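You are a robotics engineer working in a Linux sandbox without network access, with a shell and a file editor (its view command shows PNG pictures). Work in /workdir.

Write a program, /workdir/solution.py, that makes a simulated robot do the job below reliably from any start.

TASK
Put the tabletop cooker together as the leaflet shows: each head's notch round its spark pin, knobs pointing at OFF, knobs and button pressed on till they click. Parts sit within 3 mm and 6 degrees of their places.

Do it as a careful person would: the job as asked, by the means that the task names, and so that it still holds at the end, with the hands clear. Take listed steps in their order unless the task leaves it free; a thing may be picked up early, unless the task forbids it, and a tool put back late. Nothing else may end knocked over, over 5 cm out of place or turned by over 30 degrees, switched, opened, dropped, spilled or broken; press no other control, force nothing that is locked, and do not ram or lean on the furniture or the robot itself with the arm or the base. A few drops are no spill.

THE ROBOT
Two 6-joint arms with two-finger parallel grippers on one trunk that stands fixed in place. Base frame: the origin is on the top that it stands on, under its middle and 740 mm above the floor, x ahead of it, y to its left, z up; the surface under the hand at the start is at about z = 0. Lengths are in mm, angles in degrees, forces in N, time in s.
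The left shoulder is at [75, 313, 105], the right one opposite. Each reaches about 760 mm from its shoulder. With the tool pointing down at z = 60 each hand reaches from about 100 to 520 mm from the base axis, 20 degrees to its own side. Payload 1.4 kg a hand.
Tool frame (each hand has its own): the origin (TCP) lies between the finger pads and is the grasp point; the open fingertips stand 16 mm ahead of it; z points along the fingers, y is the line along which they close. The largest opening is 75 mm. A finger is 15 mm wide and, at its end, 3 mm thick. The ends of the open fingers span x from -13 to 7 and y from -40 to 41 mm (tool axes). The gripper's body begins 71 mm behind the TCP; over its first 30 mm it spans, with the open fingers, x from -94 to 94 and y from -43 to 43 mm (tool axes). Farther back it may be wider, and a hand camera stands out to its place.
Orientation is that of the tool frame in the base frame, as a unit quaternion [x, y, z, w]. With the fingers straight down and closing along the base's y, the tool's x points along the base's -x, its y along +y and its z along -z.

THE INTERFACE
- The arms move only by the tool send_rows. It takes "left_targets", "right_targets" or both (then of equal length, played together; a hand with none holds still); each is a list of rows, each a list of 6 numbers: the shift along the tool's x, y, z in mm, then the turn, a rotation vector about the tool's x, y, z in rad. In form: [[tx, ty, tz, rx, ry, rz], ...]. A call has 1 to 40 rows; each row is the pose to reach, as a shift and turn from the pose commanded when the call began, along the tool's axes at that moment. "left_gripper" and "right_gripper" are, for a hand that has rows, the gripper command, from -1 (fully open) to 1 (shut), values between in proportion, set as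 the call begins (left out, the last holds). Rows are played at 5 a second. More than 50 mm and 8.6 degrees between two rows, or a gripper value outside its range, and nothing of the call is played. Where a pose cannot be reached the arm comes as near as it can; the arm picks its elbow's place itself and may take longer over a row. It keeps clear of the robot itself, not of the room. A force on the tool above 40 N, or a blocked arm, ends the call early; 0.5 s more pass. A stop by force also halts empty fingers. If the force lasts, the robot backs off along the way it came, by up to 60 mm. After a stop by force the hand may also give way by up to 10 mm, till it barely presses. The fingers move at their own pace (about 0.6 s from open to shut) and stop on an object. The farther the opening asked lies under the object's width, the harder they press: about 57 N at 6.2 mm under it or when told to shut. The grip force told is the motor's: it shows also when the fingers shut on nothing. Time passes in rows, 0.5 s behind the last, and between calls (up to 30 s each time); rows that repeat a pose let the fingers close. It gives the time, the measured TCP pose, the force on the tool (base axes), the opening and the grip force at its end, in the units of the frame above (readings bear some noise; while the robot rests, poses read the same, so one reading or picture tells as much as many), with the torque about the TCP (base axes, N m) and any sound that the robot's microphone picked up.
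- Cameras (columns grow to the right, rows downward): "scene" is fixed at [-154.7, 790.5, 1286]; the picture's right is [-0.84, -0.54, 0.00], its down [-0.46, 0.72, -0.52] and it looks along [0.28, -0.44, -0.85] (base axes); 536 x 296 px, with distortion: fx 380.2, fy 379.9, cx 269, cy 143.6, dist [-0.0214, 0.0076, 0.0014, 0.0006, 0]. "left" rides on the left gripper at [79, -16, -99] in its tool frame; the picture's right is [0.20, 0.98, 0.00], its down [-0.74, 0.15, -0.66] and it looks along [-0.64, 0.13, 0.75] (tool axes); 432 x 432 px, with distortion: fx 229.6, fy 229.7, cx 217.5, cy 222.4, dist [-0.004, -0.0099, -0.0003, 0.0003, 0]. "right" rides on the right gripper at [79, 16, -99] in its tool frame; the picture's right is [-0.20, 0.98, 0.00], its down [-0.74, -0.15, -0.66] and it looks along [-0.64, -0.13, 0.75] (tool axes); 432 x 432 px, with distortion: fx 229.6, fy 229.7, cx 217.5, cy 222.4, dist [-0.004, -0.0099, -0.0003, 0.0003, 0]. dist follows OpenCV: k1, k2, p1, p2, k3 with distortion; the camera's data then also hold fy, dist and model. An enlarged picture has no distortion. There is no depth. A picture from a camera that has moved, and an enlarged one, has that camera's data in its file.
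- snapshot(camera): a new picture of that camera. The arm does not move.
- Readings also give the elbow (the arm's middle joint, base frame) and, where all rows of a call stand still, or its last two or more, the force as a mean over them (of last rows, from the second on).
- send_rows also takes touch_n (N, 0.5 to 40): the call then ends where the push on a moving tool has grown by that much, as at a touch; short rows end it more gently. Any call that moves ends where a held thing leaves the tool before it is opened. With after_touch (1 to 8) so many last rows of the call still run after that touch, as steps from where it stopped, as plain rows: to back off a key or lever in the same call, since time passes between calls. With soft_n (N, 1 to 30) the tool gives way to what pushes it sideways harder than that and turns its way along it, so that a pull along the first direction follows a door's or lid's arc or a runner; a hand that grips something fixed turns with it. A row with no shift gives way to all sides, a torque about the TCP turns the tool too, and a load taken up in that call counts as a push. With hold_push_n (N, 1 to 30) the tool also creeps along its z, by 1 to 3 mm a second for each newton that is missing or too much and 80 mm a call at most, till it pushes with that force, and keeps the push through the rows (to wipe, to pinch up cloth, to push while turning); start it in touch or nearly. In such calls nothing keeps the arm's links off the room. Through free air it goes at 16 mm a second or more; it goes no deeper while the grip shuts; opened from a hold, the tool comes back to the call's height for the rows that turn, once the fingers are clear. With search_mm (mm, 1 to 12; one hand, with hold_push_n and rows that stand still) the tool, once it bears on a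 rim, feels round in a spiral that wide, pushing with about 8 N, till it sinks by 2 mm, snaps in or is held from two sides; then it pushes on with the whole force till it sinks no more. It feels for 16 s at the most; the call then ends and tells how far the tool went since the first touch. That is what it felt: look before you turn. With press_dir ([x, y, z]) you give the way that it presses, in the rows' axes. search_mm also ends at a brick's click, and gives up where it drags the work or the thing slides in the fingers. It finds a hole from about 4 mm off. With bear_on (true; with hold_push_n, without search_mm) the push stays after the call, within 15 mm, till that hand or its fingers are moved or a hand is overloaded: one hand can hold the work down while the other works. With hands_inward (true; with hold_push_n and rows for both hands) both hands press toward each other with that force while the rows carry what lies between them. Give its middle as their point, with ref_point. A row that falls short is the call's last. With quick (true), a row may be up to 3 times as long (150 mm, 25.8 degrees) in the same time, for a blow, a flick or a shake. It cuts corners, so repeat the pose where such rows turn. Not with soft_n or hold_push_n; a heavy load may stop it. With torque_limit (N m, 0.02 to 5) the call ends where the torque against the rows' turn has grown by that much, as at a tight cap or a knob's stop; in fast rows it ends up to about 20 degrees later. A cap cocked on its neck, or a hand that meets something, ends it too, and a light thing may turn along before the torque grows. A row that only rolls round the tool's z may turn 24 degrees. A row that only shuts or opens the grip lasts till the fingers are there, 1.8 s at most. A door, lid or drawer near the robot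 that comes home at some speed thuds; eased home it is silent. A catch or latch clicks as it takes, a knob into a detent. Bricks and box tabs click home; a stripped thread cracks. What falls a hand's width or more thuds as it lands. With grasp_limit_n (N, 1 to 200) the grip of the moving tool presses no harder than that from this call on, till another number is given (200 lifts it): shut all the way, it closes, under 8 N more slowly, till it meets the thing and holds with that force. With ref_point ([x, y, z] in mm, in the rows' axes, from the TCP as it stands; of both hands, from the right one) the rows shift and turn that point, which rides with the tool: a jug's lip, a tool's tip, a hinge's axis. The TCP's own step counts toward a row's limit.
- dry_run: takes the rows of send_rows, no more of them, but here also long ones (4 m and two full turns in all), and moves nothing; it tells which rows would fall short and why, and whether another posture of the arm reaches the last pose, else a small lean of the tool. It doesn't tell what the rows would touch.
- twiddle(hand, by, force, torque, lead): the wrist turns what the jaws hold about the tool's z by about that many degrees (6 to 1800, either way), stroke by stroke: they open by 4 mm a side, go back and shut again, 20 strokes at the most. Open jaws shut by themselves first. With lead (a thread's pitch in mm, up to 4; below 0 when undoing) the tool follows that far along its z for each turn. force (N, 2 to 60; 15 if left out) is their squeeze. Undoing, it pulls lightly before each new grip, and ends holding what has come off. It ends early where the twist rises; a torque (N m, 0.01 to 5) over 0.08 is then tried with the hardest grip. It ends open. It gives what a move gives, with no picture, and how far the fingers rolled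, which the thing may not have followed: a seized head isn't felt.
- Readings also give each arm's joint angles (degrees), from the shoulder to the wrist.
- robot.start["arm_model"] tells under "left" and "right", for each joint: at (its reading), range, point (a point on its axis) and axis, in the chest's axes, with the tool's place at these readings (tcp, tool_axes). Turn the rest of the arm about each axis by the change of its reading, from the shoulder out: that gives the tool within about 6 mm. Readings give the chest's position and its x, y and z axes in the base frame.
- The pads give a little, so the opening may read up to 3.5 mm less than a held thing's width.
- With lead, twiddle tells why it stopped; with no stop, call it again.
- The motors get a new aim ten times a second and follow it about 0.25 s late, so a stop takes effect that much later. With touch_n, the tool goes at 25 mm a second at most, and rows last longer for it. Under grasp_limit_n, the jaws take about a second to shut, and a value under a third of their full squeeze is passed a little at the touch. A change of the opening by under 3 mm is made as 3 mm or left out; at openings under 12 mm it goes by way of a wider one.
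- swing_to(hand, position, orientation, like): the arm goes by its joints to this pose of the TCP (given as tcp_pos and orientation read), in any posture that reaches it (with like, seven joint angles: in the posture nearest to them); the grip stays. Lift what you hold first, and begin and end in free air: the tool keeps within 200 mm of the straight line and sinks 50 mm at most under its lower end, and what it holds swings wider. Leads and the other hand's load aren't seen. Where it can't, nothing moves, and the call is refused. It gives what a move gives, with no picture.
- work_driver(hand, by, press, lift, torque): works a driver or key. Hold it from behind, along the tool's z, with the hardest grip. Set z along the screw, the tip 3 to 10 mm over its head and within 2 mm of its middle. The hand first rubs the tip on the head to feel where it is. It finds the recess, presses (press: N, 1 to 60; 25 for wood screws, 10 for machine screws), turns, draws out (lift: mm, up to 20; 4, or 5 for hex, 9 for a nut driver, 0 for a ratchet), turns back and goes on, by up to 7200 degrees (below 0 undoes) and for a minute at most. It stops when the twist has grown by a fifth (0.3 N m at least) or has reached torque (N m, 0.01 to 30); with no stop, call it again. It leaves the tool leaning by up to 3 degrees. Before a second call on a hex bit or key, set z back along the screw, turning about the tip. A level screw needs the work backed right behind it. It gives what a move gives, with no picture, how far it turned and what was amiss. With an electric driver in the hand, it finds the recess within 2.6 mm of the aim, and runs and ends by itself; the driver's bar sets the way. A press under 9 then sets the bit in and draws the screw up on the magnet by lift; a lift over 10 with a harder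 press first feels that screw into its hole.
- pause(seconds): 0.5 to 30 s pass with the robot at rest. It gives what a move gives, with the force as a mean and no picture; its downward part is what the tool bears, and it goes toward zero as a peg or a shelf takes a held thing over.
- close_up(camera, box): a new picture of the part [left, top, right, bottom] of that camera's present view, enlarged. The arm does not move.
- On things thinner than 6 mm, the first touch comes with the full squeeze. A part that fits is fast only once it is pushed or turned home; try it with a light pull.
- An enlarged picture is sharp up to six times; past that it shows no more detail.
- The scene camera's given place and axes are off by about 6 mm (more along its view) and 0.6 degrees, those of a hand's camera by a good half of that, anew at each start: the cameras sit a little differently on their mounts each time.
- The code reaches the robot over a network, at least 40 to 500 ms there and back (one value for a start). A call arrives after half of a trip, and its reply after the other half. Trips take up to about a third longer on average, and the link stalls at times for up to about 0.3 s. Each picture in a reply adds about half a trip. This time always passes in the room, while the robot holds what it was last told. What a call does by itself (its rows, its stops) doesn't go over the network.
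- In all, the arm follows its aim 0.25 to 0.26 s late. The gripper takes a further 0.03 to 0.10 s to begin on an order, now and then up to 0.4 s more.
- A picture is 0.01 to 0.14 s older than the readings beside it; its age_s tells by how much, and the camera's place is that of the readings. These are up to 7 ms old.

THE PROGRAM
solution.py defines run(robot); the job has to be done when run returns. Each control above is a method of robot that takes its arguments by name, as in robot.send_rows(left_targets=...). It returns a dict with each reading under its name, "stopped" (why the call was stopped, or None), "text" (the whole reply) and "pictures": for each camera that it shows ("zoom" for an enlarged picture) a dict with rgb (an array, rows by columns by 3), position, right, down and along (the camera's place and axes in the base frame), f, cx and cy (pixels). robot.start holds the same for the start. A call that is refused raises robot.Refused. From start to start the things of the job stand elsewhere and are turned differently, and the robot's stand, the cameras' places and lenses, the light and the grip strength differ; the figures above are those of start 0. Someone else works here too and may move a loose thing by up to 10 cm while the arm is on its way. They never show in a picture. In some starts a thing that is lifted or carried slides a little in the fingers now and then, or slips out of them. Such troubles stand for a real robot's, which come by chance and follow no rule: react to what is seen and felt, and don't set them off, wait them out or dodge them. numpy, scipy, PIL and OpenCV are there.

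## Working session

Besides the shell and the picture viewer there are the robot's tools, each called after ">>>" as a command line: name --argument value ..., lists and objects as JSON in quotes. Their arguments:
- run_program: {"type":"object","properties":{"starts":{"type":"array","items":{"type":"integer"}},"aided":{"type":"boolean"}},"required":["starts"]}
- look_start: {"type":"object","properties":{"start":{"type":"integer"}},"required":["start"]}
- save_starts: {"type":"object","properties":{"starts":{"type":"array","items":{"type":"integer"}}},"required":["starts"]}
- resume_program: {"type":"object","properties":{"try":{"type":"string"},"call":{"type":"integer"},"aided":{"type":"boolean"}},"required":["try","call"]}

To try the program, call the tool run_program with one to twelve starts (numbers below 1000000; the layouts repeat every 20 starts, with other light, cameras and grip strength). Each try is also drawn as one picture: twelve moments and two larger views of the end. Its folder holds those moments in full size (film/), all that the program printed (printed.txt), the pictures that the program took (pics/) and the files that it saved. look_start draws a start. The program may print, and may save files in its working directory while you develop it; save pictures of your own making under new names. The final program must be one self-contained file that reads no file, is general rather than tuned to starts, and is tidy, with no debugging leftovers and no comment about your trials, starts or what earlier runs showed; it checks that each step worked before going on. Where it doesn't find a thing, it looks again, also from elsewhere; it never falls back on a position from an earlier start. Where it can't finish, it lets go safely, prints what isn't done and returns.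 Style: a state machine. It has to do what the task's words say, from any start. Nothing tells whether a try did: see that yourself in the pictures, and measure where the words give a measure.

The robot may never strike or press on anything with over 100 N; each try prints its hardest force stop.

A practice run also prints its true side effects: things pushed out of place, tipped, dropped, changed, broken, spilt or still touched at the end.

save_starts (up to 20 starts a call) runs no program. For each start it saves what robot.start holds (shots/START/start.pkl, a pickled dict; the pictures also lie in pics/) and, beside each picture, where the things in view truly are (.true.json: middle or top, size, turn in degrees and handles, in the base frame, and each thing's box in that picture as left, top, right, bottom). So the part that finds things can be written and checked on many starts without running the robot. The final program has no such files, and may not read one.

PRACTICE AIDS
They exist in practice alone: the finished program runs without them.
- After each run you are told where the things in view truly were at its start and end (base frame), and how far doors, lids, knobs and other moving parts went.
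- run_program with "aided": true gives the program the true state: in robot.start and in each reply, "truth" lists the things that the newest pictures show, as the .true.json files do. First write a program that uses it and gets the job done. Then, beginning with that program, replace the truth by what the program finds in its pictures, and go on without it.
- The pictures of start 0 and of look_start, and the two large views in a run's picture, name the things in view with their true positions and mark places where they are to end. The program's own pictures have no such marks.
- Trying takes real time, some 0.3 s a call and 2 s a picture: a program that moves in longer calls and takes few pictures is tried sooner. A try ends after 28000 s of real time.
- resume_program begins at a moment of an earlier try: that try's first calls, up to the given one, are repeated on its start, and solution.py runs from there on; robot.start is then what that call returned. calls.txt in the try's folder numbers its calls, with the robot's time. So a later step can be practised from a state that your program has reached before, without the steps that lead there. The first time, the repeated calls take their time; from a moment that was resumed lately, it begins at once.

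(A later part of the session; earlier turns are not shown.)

```bash
cd /workdir; cat src/f_arm.py src/g_routes.py
```

```text
# ---------------------------------------------------------------- the arms


class Setback(Exception):
    """A step did not work out."""


class Arm:
    """Kinematics. The joints, in degrees, are yaw, shoulder, elbow, wrist, sway and roll."""

    def __init__(self, model, chest):
        used = [0, 1, 3, 4, 5, 6]
        points, axes = np.array(model["point"])[used], unit(np.array(model["axis"])[used])
        crossing = points[4] + axes[4] * ((points[5] - points[4]) @ axes[4])
        links = np.diff([*points[1:4], crossing], axis=0)
        self.base = np.r_[points[0, :2], points[1, 2]] + chest
        self.offset, self.lengths = norm(points[1, :2] - points[0, :2]), norm(links, axis=1)
        self.tip = np.array(model["tool_axes"]) @ (model["tcp"] - crossing)
        crank = np.degrees(np.arccos(unit(links[0]) @ unit(links[1]))) - model["at"][3]
        self.limits = np.array(model["range"])[used] + np.array([0, 0, crank, -crank, -90, 0])[:, None]
        self.limits[0], self.limits[2, 0] = (-110, 110), 12

    def tool_at(self, joints):
        m = pose(at=self.base) @ turn("z", joints[0]) @ shift(x=self.offset)
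        for angle, length in zip(joints[1:4], self.lengths):
            m = m @ turn("y", angle) @ shift(z=length)
        return m @ turn("x", joints[4]) @ turn("z", joints[5]) @ pose(at=self.tip)

    def joints_for(self, tools):
        rot = tools[..., :3, :3]
        x, y, z = np.moveaxis(tools[..., :3, 3] - rot @ self.tip - self.base, -1, 0)
        yaw = np.arctan2(y, x)
        cos, sin = np.cos(yaw)[..., None], np.sin(yaw)[..., None]
        ahead, aside = cos * rot[..., 0, :] + sin * rot[..., 1, :], cos * rot[..., 1, :] - sin * rot[..., 0, :]
        dip = np.arctan2(ahead[..., 2], rot[..., 2, 2]) % (2 * np.pi)
        upper, fore, last = self.lengths
        out, up = np.hypot(x, y) - self.offset - last * np.sin(dip), z - last * np.cos(dip)
        elbow = np.arccos(np.clip((out ** 2 + up ** 2 - upper ** 2 - fore ** 2) / (2 * upper * fore), -1, 1))
        shoulder = np.arctan2(out, up) - np.arctan2(fore * np.sin(elbow), upper + fore * np.cos(elbow))
        sway, roll = -np.arcsin(np.clip(aside[..., 2], -1, 1)), np.arctan2(aside[..., 0], aside[..., 1])
        return np.degrees(np.stack([yaw, shoulder, elbow, dip - shoulder - elbow, sway, roll], -1))

    def slack(self, joints):
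        """How many degrees the joints keep from their limits."""
        return np.minimum(joints - self.limits[:, 0], self.limits[:, 1] - joints).min(-1)

    def bearing(self, point):
        return np.degrees(np.arctan2(point[1] - self.base[1], point[0] - self.base[0]))


def pointing(yaw, lean):
    """The tool pointing down with its camera looking toward yaw, the fingers leaning that way."""
    return turn("z", yaw) @ turn("y", 180 - lean)


class Hand:
    """An arm with its gripper and camera. bias, drift and mount correct what the motors read."""

    def __init__(self, robot, side):
        self.robot, self.side = robot, side
        self.arm = Arm(robot.start["arm_model"][side], robot.start["chest position"])
        self.outward = np.sign(self.arm.base[1])
        self.bias, self.drift, self.clicked = np.zeros(6), np.eye(4), False
        self.read(robot.start)
        self.aim = self.joints
        self.lens = robot.start["pictures"][side]
        self.told_mount = self.mount = inv(self.tool) @ camera_of(self.lens)

    @property
    def tool(self):
        return self.tool_at(self.joints)

    def tool_at(self, joints):
        return self.drift @ self.arm.tool_at(joints + self.bias)

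    def joints_for(self, tools):
        return self.arm.joints_for(inv(self.drift) @ np.asarray(tools)) - self.bias

    def correct(self, bias, offset):
        """Take on the joints' biases, and the offset that the tool has in the middle of its reach."""
        middle = np.array([0.0, 25, 60, 95, 0, 0])
        moved = between(self.arm.tool_at(middle), self.arm.tool_at(middle + bias))[:3]
        self.bias, self.drift = bias, pose(at=offset - moved)

    def slack(self, tools):
        return self.arm.slack(self.joints_for(tools)) - 2.0

    def read(self, reply):
        rot = Rotation.from_quat(reply[f"{self.side}_orientation"]).as_matrix()
        self.joints = self.arm.joints_for(pose(rot, reply[f"{self.side}_tcp_pos"]))
        self.width, self.force = reply[f"{self.side}_gripper_width"], np.array(reply[f"{self.side}_contact_force"])
        self.clicked |= any(sound in str(reply.get("heard")) for sound in ("snap", "click"))
        return reply

    def play(self, tools, pace=35.0, gain=1.0, width=None, **options):
        """Move through the tool poses, by at most pace mm a row. Returns the last reply.

        The soft joints rest beside their aim; gain is the share of that gap that the move makes up for.
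        """
        track = [self.aim + gain * (self.joints - self.aim)]
        for goal in self.joints_for(tools):
            step = between(self.arm.tool_at(track[-1]), self.arm.tool_at(goal))
            count = 1 + int(max(norm(step[:3]) / pace, np.degrees(norm(step[3:])) / 7.0))
            track.extend(np.linspace(track[-1], goal, count + 1)[1:])
        for first in range(1, len(track), 40):
            origin = inv(self.arm.tool_at(track[first - 1]))
            rows = [between(np.eye(4), origin @ self.arm.tool_at(joints)).tolist() for joints in track[first:first + 40]]
            options[f"{self.side}_targets"] = rows
            if width is not None:
                options[f"{self.side}_gripper"] = float(np.clip(1 - 2 * width / OPEN, -1, 1))
            reply = self.read(self.robot.send_rows(**options))
            if reply["stopped"]:
                break
        self.aim = self.joints if reply["stopped"] or "hold_push_n" in options else track[-1]
        return reply

    def move(self, tools, pace=35.0, gain=1.0, **options):
        """A move that nothing should stop."""
        stopped = self.play(tools, pace, gain, **options)["stopped"]
        if stopped:
            raise Setback(f"the {self.side} arm stopped: {stopped}")

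    def reach(self, tool, within=1.0, tries=3, pace=12.0):
        """Move to a pose, and add what the soft joints leave undone."""
        for _ in range(tries):
            self.move([tool], pace, 0.7)
            if norm(between(self.tool, tool) / spread(within, within)) < 1:
                break

    def settle(self, tool):
        """Come down to a pose with every joint going the same way each time, to take up their play."""
        self.move([self.tool_at(self.joints_for(tool) + [0.7, -0.8, -1.0, 3, 2, 2]), shift(z=4) @ tool,
                   shift(z=1.5) @ tool, tool], 8, 0.5)

    def grip(self, width):
        self.play([self.tool_at(self.aim)], gain=0, width=width)

    def look(self, point=None, radius=0.0):
        """A new picture: the whole view, or enlarged to the radius round a point."""
        if point is None:
            picture = self.robot.snapshot(camera=self.side)["pictures"][self.side]
        else:
            whole = View(self.lens, self.tool @ self.mount)
            ball = whole.project(point + radius * unit(np.array(list(itertools.product((-1, 0, 1), repeat=3)))))
            low, high = np.clip([ball.min(0), ball.max(0)], 0, whole.size)
            half = int(max((high - low).max(), whole.size[0] / 6) / 2)
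            u, v = np.clip((low + high) / 2, half, whole.size - half).astype(int).tolist()
            reply = self.robot.close_up(camera=self.side, box=[u - half, v - half, u + half, v + half])
            picture = reply["pictures"]["zoom"]
        self.joints = self.arm.joints_for(camera_of(picture) @ inv(self.told_mount))
        return self.view_of(picture)

    def view_of(self, picture):
        """The picture as the present calibration places it."""
        tool = self.tool_at(self.arm.joints_for(camera_of(picture) @ inv(self.told_mount)))
        own = [finger.corners for finger in fingers(round(self.width))] + [SLIDE_RAIL]
        return View(picture, tool @ self.mount, [apply(tool, corners) for corners in own])


def camera_of(picture):
    axes = np.c_[picture["right"], picture["down"], picture["along"]]
    return pose(Rotation.from_matrix(axes).as_matrix(), picture["position"])


# ---------------------------------------------------------------- getting about

# Places from which the table is surveyed: bearing, reach, height and lean.
LOOKOUTS = [(-50, 170, 160, 0), (-5, 170, 160, 0), (40, 170, 160, 0), (40, 240, 220, 15), (5, 240, 220, 15),
            (-30, 240, 220, 15), (-58, 240, 220, 15), (-20, 370, 205, 20), (15, 370, 205, 20)]


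@functools.lru_cache(maxsize=None)
def hand_shape(width):
    return np.vstack([skin(fingers(round(width))), PALM + 5 * UP])


def rise(hand, tool, shape, level):
    """Poses from the tool's straight up till the shape is above the level, leaning where the wrist must."""
    track = [tool]
    while apply(track[-1], shape)[:, 2].min() < level:
        ahead, aside, _ = turn("z", hand.arm.bearing(track[-1][:3, 3]))[:3, :3].T
        options = [nudge(track[-1], np.r_[5 * UP - back * ahead, -np.radians(lean) * aside])
                   for lean, back in ((0, 0), (0.5, 0), (1, 0), (1.5, 0), (2, 0), (1, 6), (0, 14))]
        fine = hand.slack(options) >= min(0.0, hand.slack(track[-1]))
        if not fine.any() or len(track) > 50:
            return None
        track.append(options[fine.argmax()])
    return track[:3:2] + track[5:-1:4] + track[-1:] if len(track) > 1 else track


def route(hand, goal, terrain, shape):
    """Poses that take the hand up, across at the lowest safe height, and down to the goal."""
    for level in range(20 if norm(between(hand.tool, goal)[:2]) < 40 else 68, 220, 8):
        up, down = rise(hand, hand.tool, shape, level), rise(hand, goal, shape, level)
        if up is None or down is None:
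            break
        across = [hand.tool_at(joints) for joints in np.linspace(*hand.joints_for([up[-1], down[-1]]), 30)]
        if terrain.room(across, shape, 14).min() > 12:
            return up[1:] + down[::-1]
    raise Setback(f"no clear way for the {hand.side} hand")


def vantage(hand, terrain, point, radius, swing=0.0, lean=0.0):
    """A tool pose with a free view of the point, as near to the wished swing and lean as can be."""
    choices = np.array(list(itertools.product(range(-60, 61, 15), range(-10, 36, 5), (1, 1.2, 1.5, 1.9), (-0.45, -0.25))))
    tools = []
    for aside, ahead, far, row in choices:
        tool = pointing(hand.arm.bearing(point) + aside, ahead)
        sight = unit(np.array([0, row, 1])) * far * max(200.0, 3.1 * radius)
        tools.append(shift(*point - apply(tool @ hand.mount, sight)) @ tool)
    cost = abs(choices - [swing, lean, 1, -0.45]) @ [1 / 15, 1 / 8, 4, 8]
    cost[(hand.slack(tools) < 0) | (terrain.room(tools, hand_shape(OPEN), 14) < 15)] = np.inf
    return tools[cost.argmin()] if np.isfinite(cost.min()) else None


def lookout(hand, bearing, reach, height, lean):
    """A tool pose given from the arm's foot; the bearing counts toward the arm's own side."""
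    return shift(*hand.arm.base[:2]) @ turn("z", bearing * hand.outward) @ shift(reach, 0, height) @ pointing(0, lean)
```

```bash
cd /workdir; cat src/j_moves.py src/k_bench.py
```

```text
# ---------------------------------------------------------------- choosing how to move a part

GAP, STAND_OFF, DETOUR = 7.0, 32.0, 6.0

# A way to take a part to a goal: grasp is the tool's pose in the part's frame.
Move = collections.namedtuple("Move", "cost hand hold grasp goal")
NO_MOVE = Move(np.inf, None, None, None, None)


def opening(hold):
    return min(OPEN, hold.width + 2 * GAP)


@functools.lru_cache(maxsize=None)
def grasps(hold):
    """Tool poses in the part's frame, and a cost for each."""
    tools, costs = [], []
    for yaw, lean in itertools.product(hold.yaws, range(-60, 66, 5)):
        depth = hold.point[2] - hold.tips
        past = min(depth, (depth - 5.4 * abs(np.sin(np.radians(lean)))) / np.cos(np.radians(lean)))
        tools.append(turn("z", yaw) @ shift(*hold.point) @ pointing(0, lean) @ shift(z=past - 16))
        costs.append(abs(lean - 2) / 15 + max(0, lean - 20, -10 - lean) / 4 + hold.width / 15)
    return np.array(tools), np.array(costs)


def strain(hand, hold, tools, terrain, lift):
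    """How awkward it is to stand at each tool pose and to rise from it; infinite where it can't be done."""
    slack = np.min([hand.slack(m) for m in (tools, shift(z=lift) @ tools, tools @ shift(z=-STAND_OFF))], axis=0)
    cost, able = np.full(slack.shape, np.inf), slack > 0
    if able.any():
        tight, wide = (terrain.room(tools[able], hand_shape(opening(hold)), margin) for margin in (2, 8))
        _, _, elbow, _, sway, roll = hand.joints_for(tools[able]).T
        cost[able] = (abs(sway) / 20 + (roll / 70) ** 2 + np.maximum(0, 35 - elbow) / 10 + np.maximum(0, 5 - slack[able]) / 2
                      + np.clip(-wide, 0, 3) + np.where(tight > -4, 3 * np.maximum(0, -tight), np.inf))
    return cost


def tipped(kind, grasp):
    """The pose in which a part is let go on a level spot: tipped, if the hand can't lean enough to level it."""
    lean = np.degrees(np.arctan2(-grasp[2, 0], -grasp[2, 2]))
    where = pose(rot_of(grasp[:3, 1] * np.radians(lean - np.clip(lean, -25, 35))))
    return shift(z=-apply(where, kind.skin)[:, 2].min()) @ where


def best_move(hands, kind, start, goals, terrain, onward=None):
    """The easiest move from the start to one of the goals: seats, or places of rest with their onward costs."""
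    best, goals, resting = NO_MOVE, np.array(goals), onward is not None
    holds, lift, onward = (kind.holds + kind.spare_holds, 25, onward) if resting else (kind.holds, kind.entries[0] + 20, 0)
    for hand, hold in itertools.product(hands, holds):
        tools, cost = grasps(hold)
        cost = cost + strain(hand, hold, start @ tools, terrain, 20)
        for i in np.argsort(cost):
            if cost[i] + np.min(onward) >= best.cost:
                break
            tip = tipped(kind, tools[i]) if resting else np.eye(4)
            total = cost[i] + onward + tip[2, 3] / 3 + strain(hand, hold, goals @ tip @ tools[i], terrain, lift)
            if total.min() < best.cost:
                best = Move(total.min(), hand, hold, tools[i], goals[total.argmin()] @ tip)
    return best


def move_to_seat(hands, kind, start, seat, terrain):
    return best_move(hands, kind, start, [seat @ turn("z", yaw) for yaw in range(0, 360, kind.period or 15)], terrain)


def move_to_rest(hands, kind, start, seat, terrain, spots):
    """The move to one of the free spots from which the part is then most easily seated."""
    @functools.lru_cache(maxsize=None)
    def onward(spot, yaw):
        cost = move_to_seat(hands, kind, spots[spot] @ turn("z", yaw), seat, terrain).cost
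        return DETOUR + min(cost, 40 + norm(between(spots[spot], seat)[:2]) / 50)

    choices = list(itertools.product(range(len(spots)), range(0, 360, 30)))
    if not choices:
        return NO_MOVE
    return best_move(hands, kind, start, [spots[spot] @ turn("z", yaw) for spot, yaw in choices], terrain,
                     np.array([onward(spot, yaw % (kind.period or 30)) for spot, yaw in choices]))


def move_aside(move, kind, grasp, terrain, spots):
    """The move that puts a part down on a free spot as it is held now."""
    goals = np.array([spot @ turn("z", yaw) @ tipped(kind, grasp) for spot in spots for yaw in range(0, 360, 15)])
    cost = strain(move.hand, move.hold, goals.reshape(-1, 4, 4) @ grasp, terrain, 25)
    if not np.isfinite(cost).any():
        raise Setback(f"no free spot for the {kind.name}")
    cost += norm(goals[:, :2, 3] - move.hand.tool[:2, 3], axis=1) / 100
    return move._replace(grasp=grasp, goal=goals[cost.argmin()])


def rested(kind, where, ground):
    """The pose of a part that was seen a little too low, raised to the ground."""
    points = apply(where, kind.skin)
    sunk = (cv2.erode(ground, disc(8))[cell_of(points)] - points[:, 2]).max()
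    return shift(z=np.clip(sunk, 0, 7)) @ where


def free_spots(terrain, cooker, radius):
    """Level places with room for a part: on the boards, and on the table before the cooker."""
    spots = []
    for level, area in ((BOARD, True), (0.0, cells_under(cooker @ shift(-190), 70, 160) & (GRID[..., 0] > 90))):
        room = cv2.distanceTransform(np.uint8((terrain.heights == level) & area), cv2.DIST_L2, 5) * CELL
        spots += [shift(*GRID[cell] + UP * level) for cell in peaks(room, 55, radius + 10, 14)]
    return spots


# ---------------------------------------------------------------- what is where


class Part:
    """A loose part, and where it was last seen."""

    def __init__(self, kind, where):
        self.kind, self.pose = kind, where

    def distance(self, where):
        return norm(self.pose[:2, 3] - where[:2, 3])


class Bench:
    """The hands and what they know of the table: they travel over it and look at things."""

    def __init__(self, robot):
        self.hands = [Hand(robot, side) for side in ("left", "right")]
        self.cooker, self.leaflet, self.ground = None, None, np.full(CELLS, 60.0)
        self.loose, self.seated = [], {}

    def parts(self):
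        return self.loose + [Part(kind, self.cooker @ where) for (kind, _), where in self.seated.items()]

    def lacking(self, kind):
        return sum(part.kind is kind for part in self.parts()) < len(kind.seats)

    def terrain(self, but=None):
        bodies = [(CASING + FITTINGS, self.cooker), (LEAFLET, self.leaflet), (POST, np.eye(4))]
        bodies += [(ARM_FOOT, shift(*hand.arm.base[:2])) for hand in self.hands]
        return Terrain(bodies + [(part.kind.solids, part.pose) for part in self.parts() if part is not but], self.ground)

    def around(self, where):
        """The bodies that may hide a loose part at this pose."""
        return [(CASING + FITTINGS, self.cooker)] + [(part.kind.solids, part.pose) for part in self.parts()
                                                     if part.distance(where) < 170]

    def travel(self, hand, goal, load=np.zeros((0, 3))):
        """Take a hand to a pose, with the other hand out of its way. load: points on what it holds."""
        for other in self.hands:
            if other is not hand and other.arm.bearing(other.tool[:3, 3]) * other.outward < 10:
                if (other.tool[1, 3] - goal[1, 3]) * other.outward < 380:
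                    self.park(other)
        shape = np.vstack([hand_shape(hand.width), load])
        hand.move(route(hand, goal, self.terrain(), shape))

    def park(self, hand):
        hand.move(route(hand, lookout(hand, 20, 240, 220, 15), self.terrain(), hand_shape(hand.width)))

    def withdraw(self, hand):
        """Open an empty hand and raise it over all that may lie about."""
        hand.grip(min(OPEN, hand.width + 2 * GAP))
        hand.move(rise(hand, hand.tool, hand_shape(OPEN), 130) or [hand.tool @ shift(z=-STAND_OFF)], 20)
        hand.grip(OPEN)

    def view_from(self, point, radius, swing=0.0, hands=None):
        """Bring the hand that is best placed to a vantage of the point; None if neither has one."""
        for hand in sorted(hands or self.hands, key=lambda hand: norm(point - hand.arm.base)):
            goal = vantage(hand, self.terrain(), point, radius, swing)
            if goal is not None:
                self.travel(hand, goal)
                if hand.width < OPEN - 3:
                    hand.grip(OPEN)
                return hand
        return None

    def examine(self, kind, guess):
        """Look closely at a guess. Returns the pose of the part, or None if none of this kind is there."""
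        point, others = apply(guess, kind.middle), self.around(guess)
        hand = self.view_from(point, kind.radius)
        if hand is None:
            return None
        view = hand.look(point, kind.radius + 24)
        rated = [(found.support * (0.5 + 0.5 * mark_shown(view, kind, found.pose)), found.pose)
                 for found in poses_of(view, kind, guess, others) if found.count > 25]
        rated.sort(key=lambda entry: -entry[0])
        dbg('examine', kind.name, pp(guess), [(round(r, 2), pp(m)) for r, m in rated[:2]])  #DBG
        if not rated or rated[0][0] < 0.45:
            return None
        if kind is LID or rated[0][0] < 0.7:
            point = apply(rated[0][1], kind.middle)
            hand = self.view_from(point, kind.radius, 45 * np.sign(self.cooker[1, 3] - point[1])) or hand
            view = hand.look(point, kind.radius + 16)
            rated = [((rating + fits_near([view], kind.solids, [where], 8, spread(4, 1), others)[0].support) / 2, where)
                     for rating, where in rated]
            dbg('   again', [(round(r, 2), pp(m)) for r, m in rated])  #DBG
        rating, where = max(rated, key=lambda entry: entry[0])
        return where if rating > 0.53 else None

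    def sight(self, hand, kind, guesses, cooker, leeway):
        """The fits of a part and of the cooker under it, both seen from where the hand stands.

        The first guess of the part's pose is the likeliest.
        """
        guess = guesses[0]
        near, wide = hand.look(apply(guess, kind.middle), kind.radius + 13), hand.look()
        seated = [(other.solids, cooker @ where) for (other, _), where in self.seated.items()]
        base = fits_near([wide, near], FITTINGS, [cooker], 8, spread(4, 0.2), seated + [(kind.solids, guess)],
                         SHARP, self.cooker)[0]
        others = [(solids, base.pose @ inv(cooker) @ where) for solids, where in seated + [(FITTINGS, cooker)]]
        part = fit([near], kind.solids, guess, leeway, others, blur=SHARP)
        rival = fits_near([near], kind.solids, guesses, 10, leeway, others, SHARP)[0]
        if rival.support > part.support + 0.05:
            dbg('   rival', part.support, rival.support, ps(between(part.pose, rival.pose)))  #DBG
            part = fit([near], kind.solids, rival.pose, leeway, others, blur=SHARP)
        dbg('sight', kind.name, pp(inv(base.pose) @ part.pose), part.support, part.count, '| cooker', ps(between(self.cooker, base.pose)), base.support, base.count)  #DBG
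        note('sight', n=REC.n, side=hand.side, kind=kind.name, guess=guess, cooker=cooker, base=tuple(base), part=tuple(part), width=hand.width, tool=hand.tool, seated={(k.name, i): m for (k, i), m in self.seated.items()}, state=STATE[0])  #DBG
        return part, base
```

```bash
cd /workdir; cat src/l_job.py
```

```text
# ---------------------------------------------------------------- the job

State = enum.Enum("State", "FIND_COOKER CALIBRATE SURVEY PLAN GRASP CARRY ALIGN SEAT PRESS SET_DOWN RELEASE CHECK RECOVER FINISH DONE")
PATIENCE = 7
STATE = [None]  #DBG


class Job:
    """The state machine. Each state is the method of its name, which returns the next state."""

    def __init__(self, robot):
        self.robot, self.bench = robot, Bench(robot)
        self.setbacks, self.moves = collections.Counter(), collections.Counter()
        self.surveys = self.misses = 0
        self.step = self.part = self.move = self.held = self.seen = self.home = None
        self.calibrated = self.seating = False

    def run(self):
        state = State.FIND_COOKER
        while state is not State.DONE:
            dbg('==', state.name); STATE[0] = state.name  #DBG
            try:
                state = getattr(self, state.name.lower())()
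            except (Setback, self.robot.Refused) as trouble:
                print(f"{state.name}: {trouble}")
                dbg('SETBACK', trouble)  #DBG
                self.setbacks[self.step] += 1
                if state is State.FINISH:
                    state = State.DONE
                else:
                    state = State.RECOVER if self.setbacks[self.step] < PATIENCE else State.FINISH

    def find_cooker(self):
        bench = self.bench
        for hand in bench.hands:
            hand.move([lookout(hand, 20, 240, 220, 15)], width=OPEN)
        for hand in bench.hands:
            for bearing in (-35, -55, -15, 20):
                hand.move([lookout(hand, bearing, 240, 220, 15)])
                view = hand.look()
                for guess in cooker_guesses(view):
                    found = cooker_near(view, guess, 12)
                    dbg('cooker', pp(found.pose), found.support, found.count)  #DBG
                    if found.support > 0.5:
                        bench.cooker = shift(*found.pose[:2, 3], TOP) @ turn("z", yaw_of(found.pose))
                        bench.leaflet = bench.cooker @ shift(150, 0, -TOP)
                        return State.CALIBRATE
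        raise Setback("the cooker is not in view")

    def calibrate(self):
        bench, sightings = self.bench, []
        for hand in bench.hands:
            pictures, seen = [], bench.cooker
            for x, y, swing, lean in ((20, 50, 0, 10), (20, 50, 45, 15), (20, 50, -45, 15), (-20, 0, 0, 30), (-40, 60, 0, 0)):
                goal = vantage(hand, bench.terrain(), apply(bench.cooker, [x, y * hand.outward, 0]), 65, swing, lean)
                if goal is None:
                    continue
                bench.travel(hand, goal)
                wide = hand.look()
                pictures.append(wide.picture)
                found = cooker_near(wide, seen, 35)
                dbg('calib', hand.side, pp(found.pose), found.support, found.count)  #DBG
                if found.support > 0.45:
                    near = hand.look(apply(found.pose, [0, 60 * hand.outward, 0]), 90)
                    found = fit([near, wide], FITTINGS, found.pose, spread(3, 1), blur=(1.0, 0.4))
                    sightings.append((hand, hand.joints, inv(near.camera) @ found.pose, found.doubt))
                    seen = found.pose
            support = calibrate_mount(hand, [hand.look(hand.tool[:3, 3], 45).picture] + pictures)
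            if support < 0.3 or sum(by is hand for by, *_ in sightings) < 3:
                raise Setback(f"the {hand.side} camera could not be calibrated")
        bench.cooker, self.calibrated = calibrate_joints(bench.hands, sightings, bench.cooker), True
        note('calib', ck=bench.cooker, H={h.side: (h.bias, h.drift, h.mount) for h in bench.hands})  #DBG
        return State.SURVEY

    def survey(self):
        bench, views = self.bench, []
        aside, self.surveys = (0, 9, -9)[self.surveys % 3], self.surveys + 1
        for hand, (bearing, *place) in itertools.product(bench.hands[::-1], LOOKOUTS):
            goal = lookout(hand, bearing + aside, *place)
            if goal[1, 3] > -420:
                bench.travel(hand, goal)
                views.append(hand.look())
        note('survey', n=REC.n, count=len(views))  #DBG
        overview = Overview(views, bench.cooker)
        bench.leaflet, boards = overview.leaflet(), overview.ground()
        known, bench.loose, bench.ground = bench.loose, [], np.full(CELLS, 60.0)
        for kind in ORDER:
            for guess in overview.guesses(kind):
                if not bench.lacking(kind):
                    break
                x, y, _ = apply(inv(bench.leaflet), guess[:3, 3])
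                if (x > 10 and abs(y) < 210) or any(part.distance(guess) < min(part.kind.radius, 70) for part in bench.loose):
                    continue
                same = [part.pose for part in known if part.kind is kind and part.distance(guess) < 12]
                where = same[0] if same else bench.examine(kind, guess)
                if where is not None and not any(part.kind is kind and part.distance(where) < 10 for part in bench.parts()):
                    bench.loose.append(Part(kind, where))
        bench.ground = boards
        note('loose', parts=[(p.kind.name, p.pose) for p in bench.loose], ground=boards, leaflet=bench.leaflet)  #DBG
        return State.PLAN

    def plan(self):
        """Choose the next part of the leaflet, and the move that seats it or brings it to a better place."""
        bench = self.bench
        self.step = next((step for step in STEPS if step not in bench.seated), None)
        if self.step is None:
            return State.FINISH
        kind, index = self.step
        parts = [part for part in bench.loose if part.kind is kind]
        if not parts or (bench.lacking(kind) and self.setbacks[self.step] < 3):
            raise Setback(f"a {kind.name} is not in view")
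        self.moves[self.step] += 1
        if self.moves[self.step] > 2 * PATIENCE:
            return State.FINISH
        self.part = min(parts, key=lambda part: part.pose[1, 3])
        terrain, seat = bench.terrain(but=self.part), bench.cooker @ kind.seats[index]
        start = rested(kind, self.part.pose, bench.ground)
        self.move = direct = move_to_seat(bench.hands, kind, start, seat, terrain)
        if direct.cost > DETOUR + 5:
            detour = move_to_rest(bench.hands, kind, start, seat, terrain, free_spots(terrain, bench.cooker, kind.radius))
            self.move = min(direct, detour, key=lambda move: move.cost)
        if self.move.hand is None:
            bench.loose.remove(self.part)
            raise Setback(f"no hand can take the {kind.name}")
        self.seating = self.move is direct
        dbg('plan', kind.name, index, pp(self.part.pose), self.move.hand.side, 'cost', direct.cost, self.move.cost, 'hold', self.move.hold.point, 'lean', round(np.degrees(np.arctan2(-self.move.grasp[2, 0], -self.move.grasp[2, 2]))), 'goal', pp(self.move.goal), self.move.hand.joints_for([self.part.pose @ self.move.grasp, self.move.goal @ self.move.grasp]).round().astype(int).tolist())  #DBG
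        return State.GRASP

    def grasp(self):
        """Look at the part once more from just above it, take it and lift it."""
        bench, part, kind, (_, hand, hold, grasp, _) = self.bench, self.part, self.part.kind, self.move
        hand.grip(opening(hold))
        bench.travel(hand, part.pose @ grasp @ shift(z=-STAND_OFF - 10))
        hand.reach(part.pose @ grasp @ shift(z=-STAND_OFF), 2.0)
        bench.loose.remove(part)
        view = hand.look(apply(part.pose, kind.middle), kind.radius + 14)
        found = fits_near([view], kind.solids, [part.pose], 9, spread(3, (2, 2, 1)), bench.around(part.pose), SHARP)[0]
        dbg('pre', ps(between(part.pose, found.pose)), found.support, found.count)  #DBG
        note('pre', n=REC.n, side=hand.side, kind=kind.name, part=tuple(found), guess=part.pose, width=hand.width)  #DBG
        if found.support < 0.5 - 0.04 * self.setbacks[self.step]:
            raise Setback(f"the {kind.name} is no longer where it was")
        hand.move([found.pose @ grasp @ shift(z=-STAND_OFF + 8)], 12)
        hand.reach(found.pose @ grasp, 1.2)
        dbg('at', ps(between(np.eye(4), inv(found.pose @ grasp) @ hand.tool)), hand.force)  #DBG
        held = inv(hand.tool) @ found.pose
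        hand.grip(0)
        dbg('width', hand.width, REC.last[hand.side + '_grasp_force'])  #DBG
        if not max(0.8, hold.width - 6) < hand.width < hold.width + 4:
            raise Setback(f"the fingers missed the {kind.name}")
        self.held, hand.clicked = shift(y=inv(grasp)[1, 3] - held[1, 3]) @ held, False
        hand.move([shift(z=20) @ hand.tool], 10, 0.5)
        return State.CARRY

    def carry(self):
        kind, hand = self.part.kind, self.move.hand
        above = shift(z=14 + (kind.entries[0] if self.seating else 0))
        self.bench.travel(hand, above @ self.move.goal @ inv(self.held), apply(self.held, kind.skin))
        self.seen = self.bench.cooker
        return State.ALIGN if self.seating else State.SET_DOWN

    def aim(self):
        """Look at the held part over the cooker, and set home, the tool pose that seats it.

        Returns by how many mm the part would miss if it went straight down.
        """
        (kind, index), hand = self.step, self.move.hand
        if hand.width < 0.8:
            raise Setback(f"the {kind.name} has left the fingers")
        guesses = [hand.tool @ shift(z=10) @ turn("y", angle) @ shift(z=-10) @ self.held for angle in (0, -7, 7, -16, 16)]
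        part, base = self.bench.sight(hand, kind, guesses, self.seen, spread(3, (3, 3, 1.5)))
        if part.support < 0.35 or base.support < 0.35:
            raise Setback(f"the {kind.name} and its seat are not both in view")
        old = self.held  #DBG
        self.held, self.seen = inv(hand.tool) @ part.pose, base.pose
        seat, yaw = kind.seats[index].copy(), yaw_of(inv(base.pose) @ part.pose)
        if kind in RESTS_ON:
            seat[:2, 3] = (seat + self.bench.seated[RESTS_ON[kind], index])[:2, 3] / 2
        target = base.pose @ seat @ turn("z", yaw - wrap(yaw, kind.period) if kind.period else yaw)
        self.home, way = target @ inv(self.held), between(part.pose, target)
        dbg('   held', ps(between(old, self.held)), 'way', ps(way), hand.width)  #DBG
        if hand.slack([self.home, shift(z=kind.entries[0] + 3) @ self.home]).min() < -3:
            raise Setback(f"the {kind.name} has turned in the fingers")
        return norm(way[:2]) + norm(way[3:]) * kind.radius / 2

    def align(self):
        """Centre the part just above each pin or rim that it has to pass."""
        kind, hand = self.part.kind, self.move.hand
        self.aim()
        for entry in kind.entries:
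            for tries in range(10):
                if entry == kind.entries[0]:
                    hand.settle(shift(z=entry + 4) @ self.home)
                else:
                    hand.move([shift(z=entry + z) @ self.home for z in (9, 4, 2.5)], 5, 0.6)
                if self.aim() < (0.8 if entry == kind.entries[-1] else 1.4) + 0.15 * tries:
                    break
            else:
                raise Setback(f"the {kind.name} does not come over its seat")
        return State.SEAT

    def seat(self):
        """Lower the part with a light push, and rub it round a little if it stands on a rim."""
        kind, hand = self.part.kind, self.move.hand
        allowed = 6.0 if kind in PUSH_FITS else 1.4
        hand.move([shift(z=-6) @ self.home], 3, 0.6)
        for radius in (3, 5, None):
            dbg('lowered', ps(between(self.home, hand.tool)), hand.force, sound())  #DBG
            if hand.tool[2, 3] - self.home[2, 3] < allowed:
                STATE[0] = 'LOW'; keep = self.home, self.held, self.seen; self.aim(); self.home, self.held, self.seen = keep  #DBG
                return State.PRESS if kind in PUSH_FITS else State.RELEASE
            if radius:
                rub = [shift(*radius * turn("z", way)[:2, 0], -5) @ self.home for way in range(0, 390, 30)]
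                hand.move(rub + [shift(z=-7) @ self.home], 3, 0)
        self.misses += 1
        if self.misses % 3 == 0:
            raise Setback(f"the {kind.name} does not go down")
        hand.move([shift(z=kind.entries[0] + 8) @ self.home], 6, 0)
        return State.ALIGN

    def press(self):
        """Push harder step by step till the part clicks."""
        hand = self.move.hand
        for depth in range(12, 90, 5):
            if hand.clicked or norm(hand.force) > 33:
                break
            hand.move([shift(z=-depth) @ self.home], 3, 0)
            dbg('pressed', depth, ps(between(self.home, hand.tool)), hand.force, sound())  #DBG
        hand.move([shift(z=-3) @ self.home], 8, 0)
        dbg('eased', ps(between(self.home, hand.tool)), hand.force, sound())  #DBG
        if not hand.clicked:
            raise Setback(f"the {self.part.kind.name} does not click")
        return State.RELEASE

    def set_down(self):
        hand = self.move.hand
        self.home = self.move.goal @ inv(self.held)
        hand.reach(shift(z=9) @ self.home, 1.5)
        for depth in (5, 10, 15, 20):
            hand.move([shift(z=-depth) @ self.home], 4, 0)
            dbg('down', depth, ps(between(self.home, hand.tool)), hand.force)  #DBG
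            if hand.tool[2, 3] > self.home[2, 3] - depth + 4:
                return State.RELEASE
        raise Setback(f"the {self.part.kind.name} meets no ground")

    def let_go(self):
        """Take the push off, open the fingers and draw them back."""
        hand = self.move.hand
        hand.play([hand.tool], gain=0)
        hand.grip(max(opening(self.move.hold), hand.width))
        self.held = None
        hand.reach(hand.tool @ shift(z=-STAND_OFF), 5.0)

    def release(self):
        self.let_go()
        if self.seating:
            return State.CHECK
        kind, goal = self.part.kind, self.move.goal
        where = self.bench.examine(kind, shift(*goal[:2, 3], BOARD) @ turn("z", yaw_of(goal)))
        if where is None:
            raise Setback(f"the {kind.name} is not where it was put down")
        self.bench.loose.append(Part(kind, where))
        return State.PLAN

    def check(self):
        """See from above whether the part sits in its place. If it doesn't, it counts as loose again."""
        bench, (kind, index) = self.bench, self.step
        seat = bench.cooker @ kind.seats[index]
        bench.loose.append(Part(kind, seat))
        hand = bench.view_from(apply(seat, kind.middle), kind.radius, hands=[self.move.hand]) or self.move.hand
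        bench.loose.pop()
        guesses = [seat @ turn("z", yaw) for yaw in ((0, -7, 7) if kind.period == 360 else (0,))]
        part, base = bench.sight(hand, kind, guesses, bench.cooker, spread(4, 3))
        if part.support < 0.45 or base.support < 0.35:
            raise Setback(f"the {kind.name} is not seen on its seat")
        where = inv(base.pose) @ part.pose
        off = between(kind.seats[index], where)
        dbg('CHECK', kind.name, index, ps(off), part.support)  #DBG
        if norm(off[:2]) < 2.2 and abs(off[2]) < 2.6 and tilt_of(where) < 3.5 and (not kind.period or abs(yaw_of(where)) < 3.5):
            bench.seated[self.step] = where
        else:
            print(f"The {kind.name} does not sit right.")
            bench.loose.append(Part(kind, bench.cooker @ where))
        return State.PLAN

    def recover(self):
        """Put down what is still held; with empty hands, look over the table anew."""
        bench = self.bench
        if not self.calibrated:
            return State.FIND_COOKER
        if self.held is not None and self.move.hand.width > 0.8:
            kind, terrain = self.part.kind, bench.terrain()
            self.move = move_aside(self.move, kind, inv(self.held), terrain, free_spots(terrain, bench.cooker, kind.radius))
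            self.seating = False
            return State.CARRY
        self.held = None
        for hand in bench.hands:
            bench.withdraw(hand)
        return State.SURVEY

    def finish(self):
        missing = [kind.name for kind, index in STEPS if (kind, index) not in self.bench.seated]
        print("Not fitted: " + ", ".join(missing) if missing else "The cooker is put together.")
        if self.held is not None:
            self.move.hand.play([shift(z=-self.move.hand.tool[2, 3]) @ self.move.hand.tool], 4, touch_n=8)
            self.let_go()
        if self.calibrated:
            for hand in self.bench.hands:
                self.bench.park(hand)
        return State.DONE


def run(robot):
    Job(robot).run()
```

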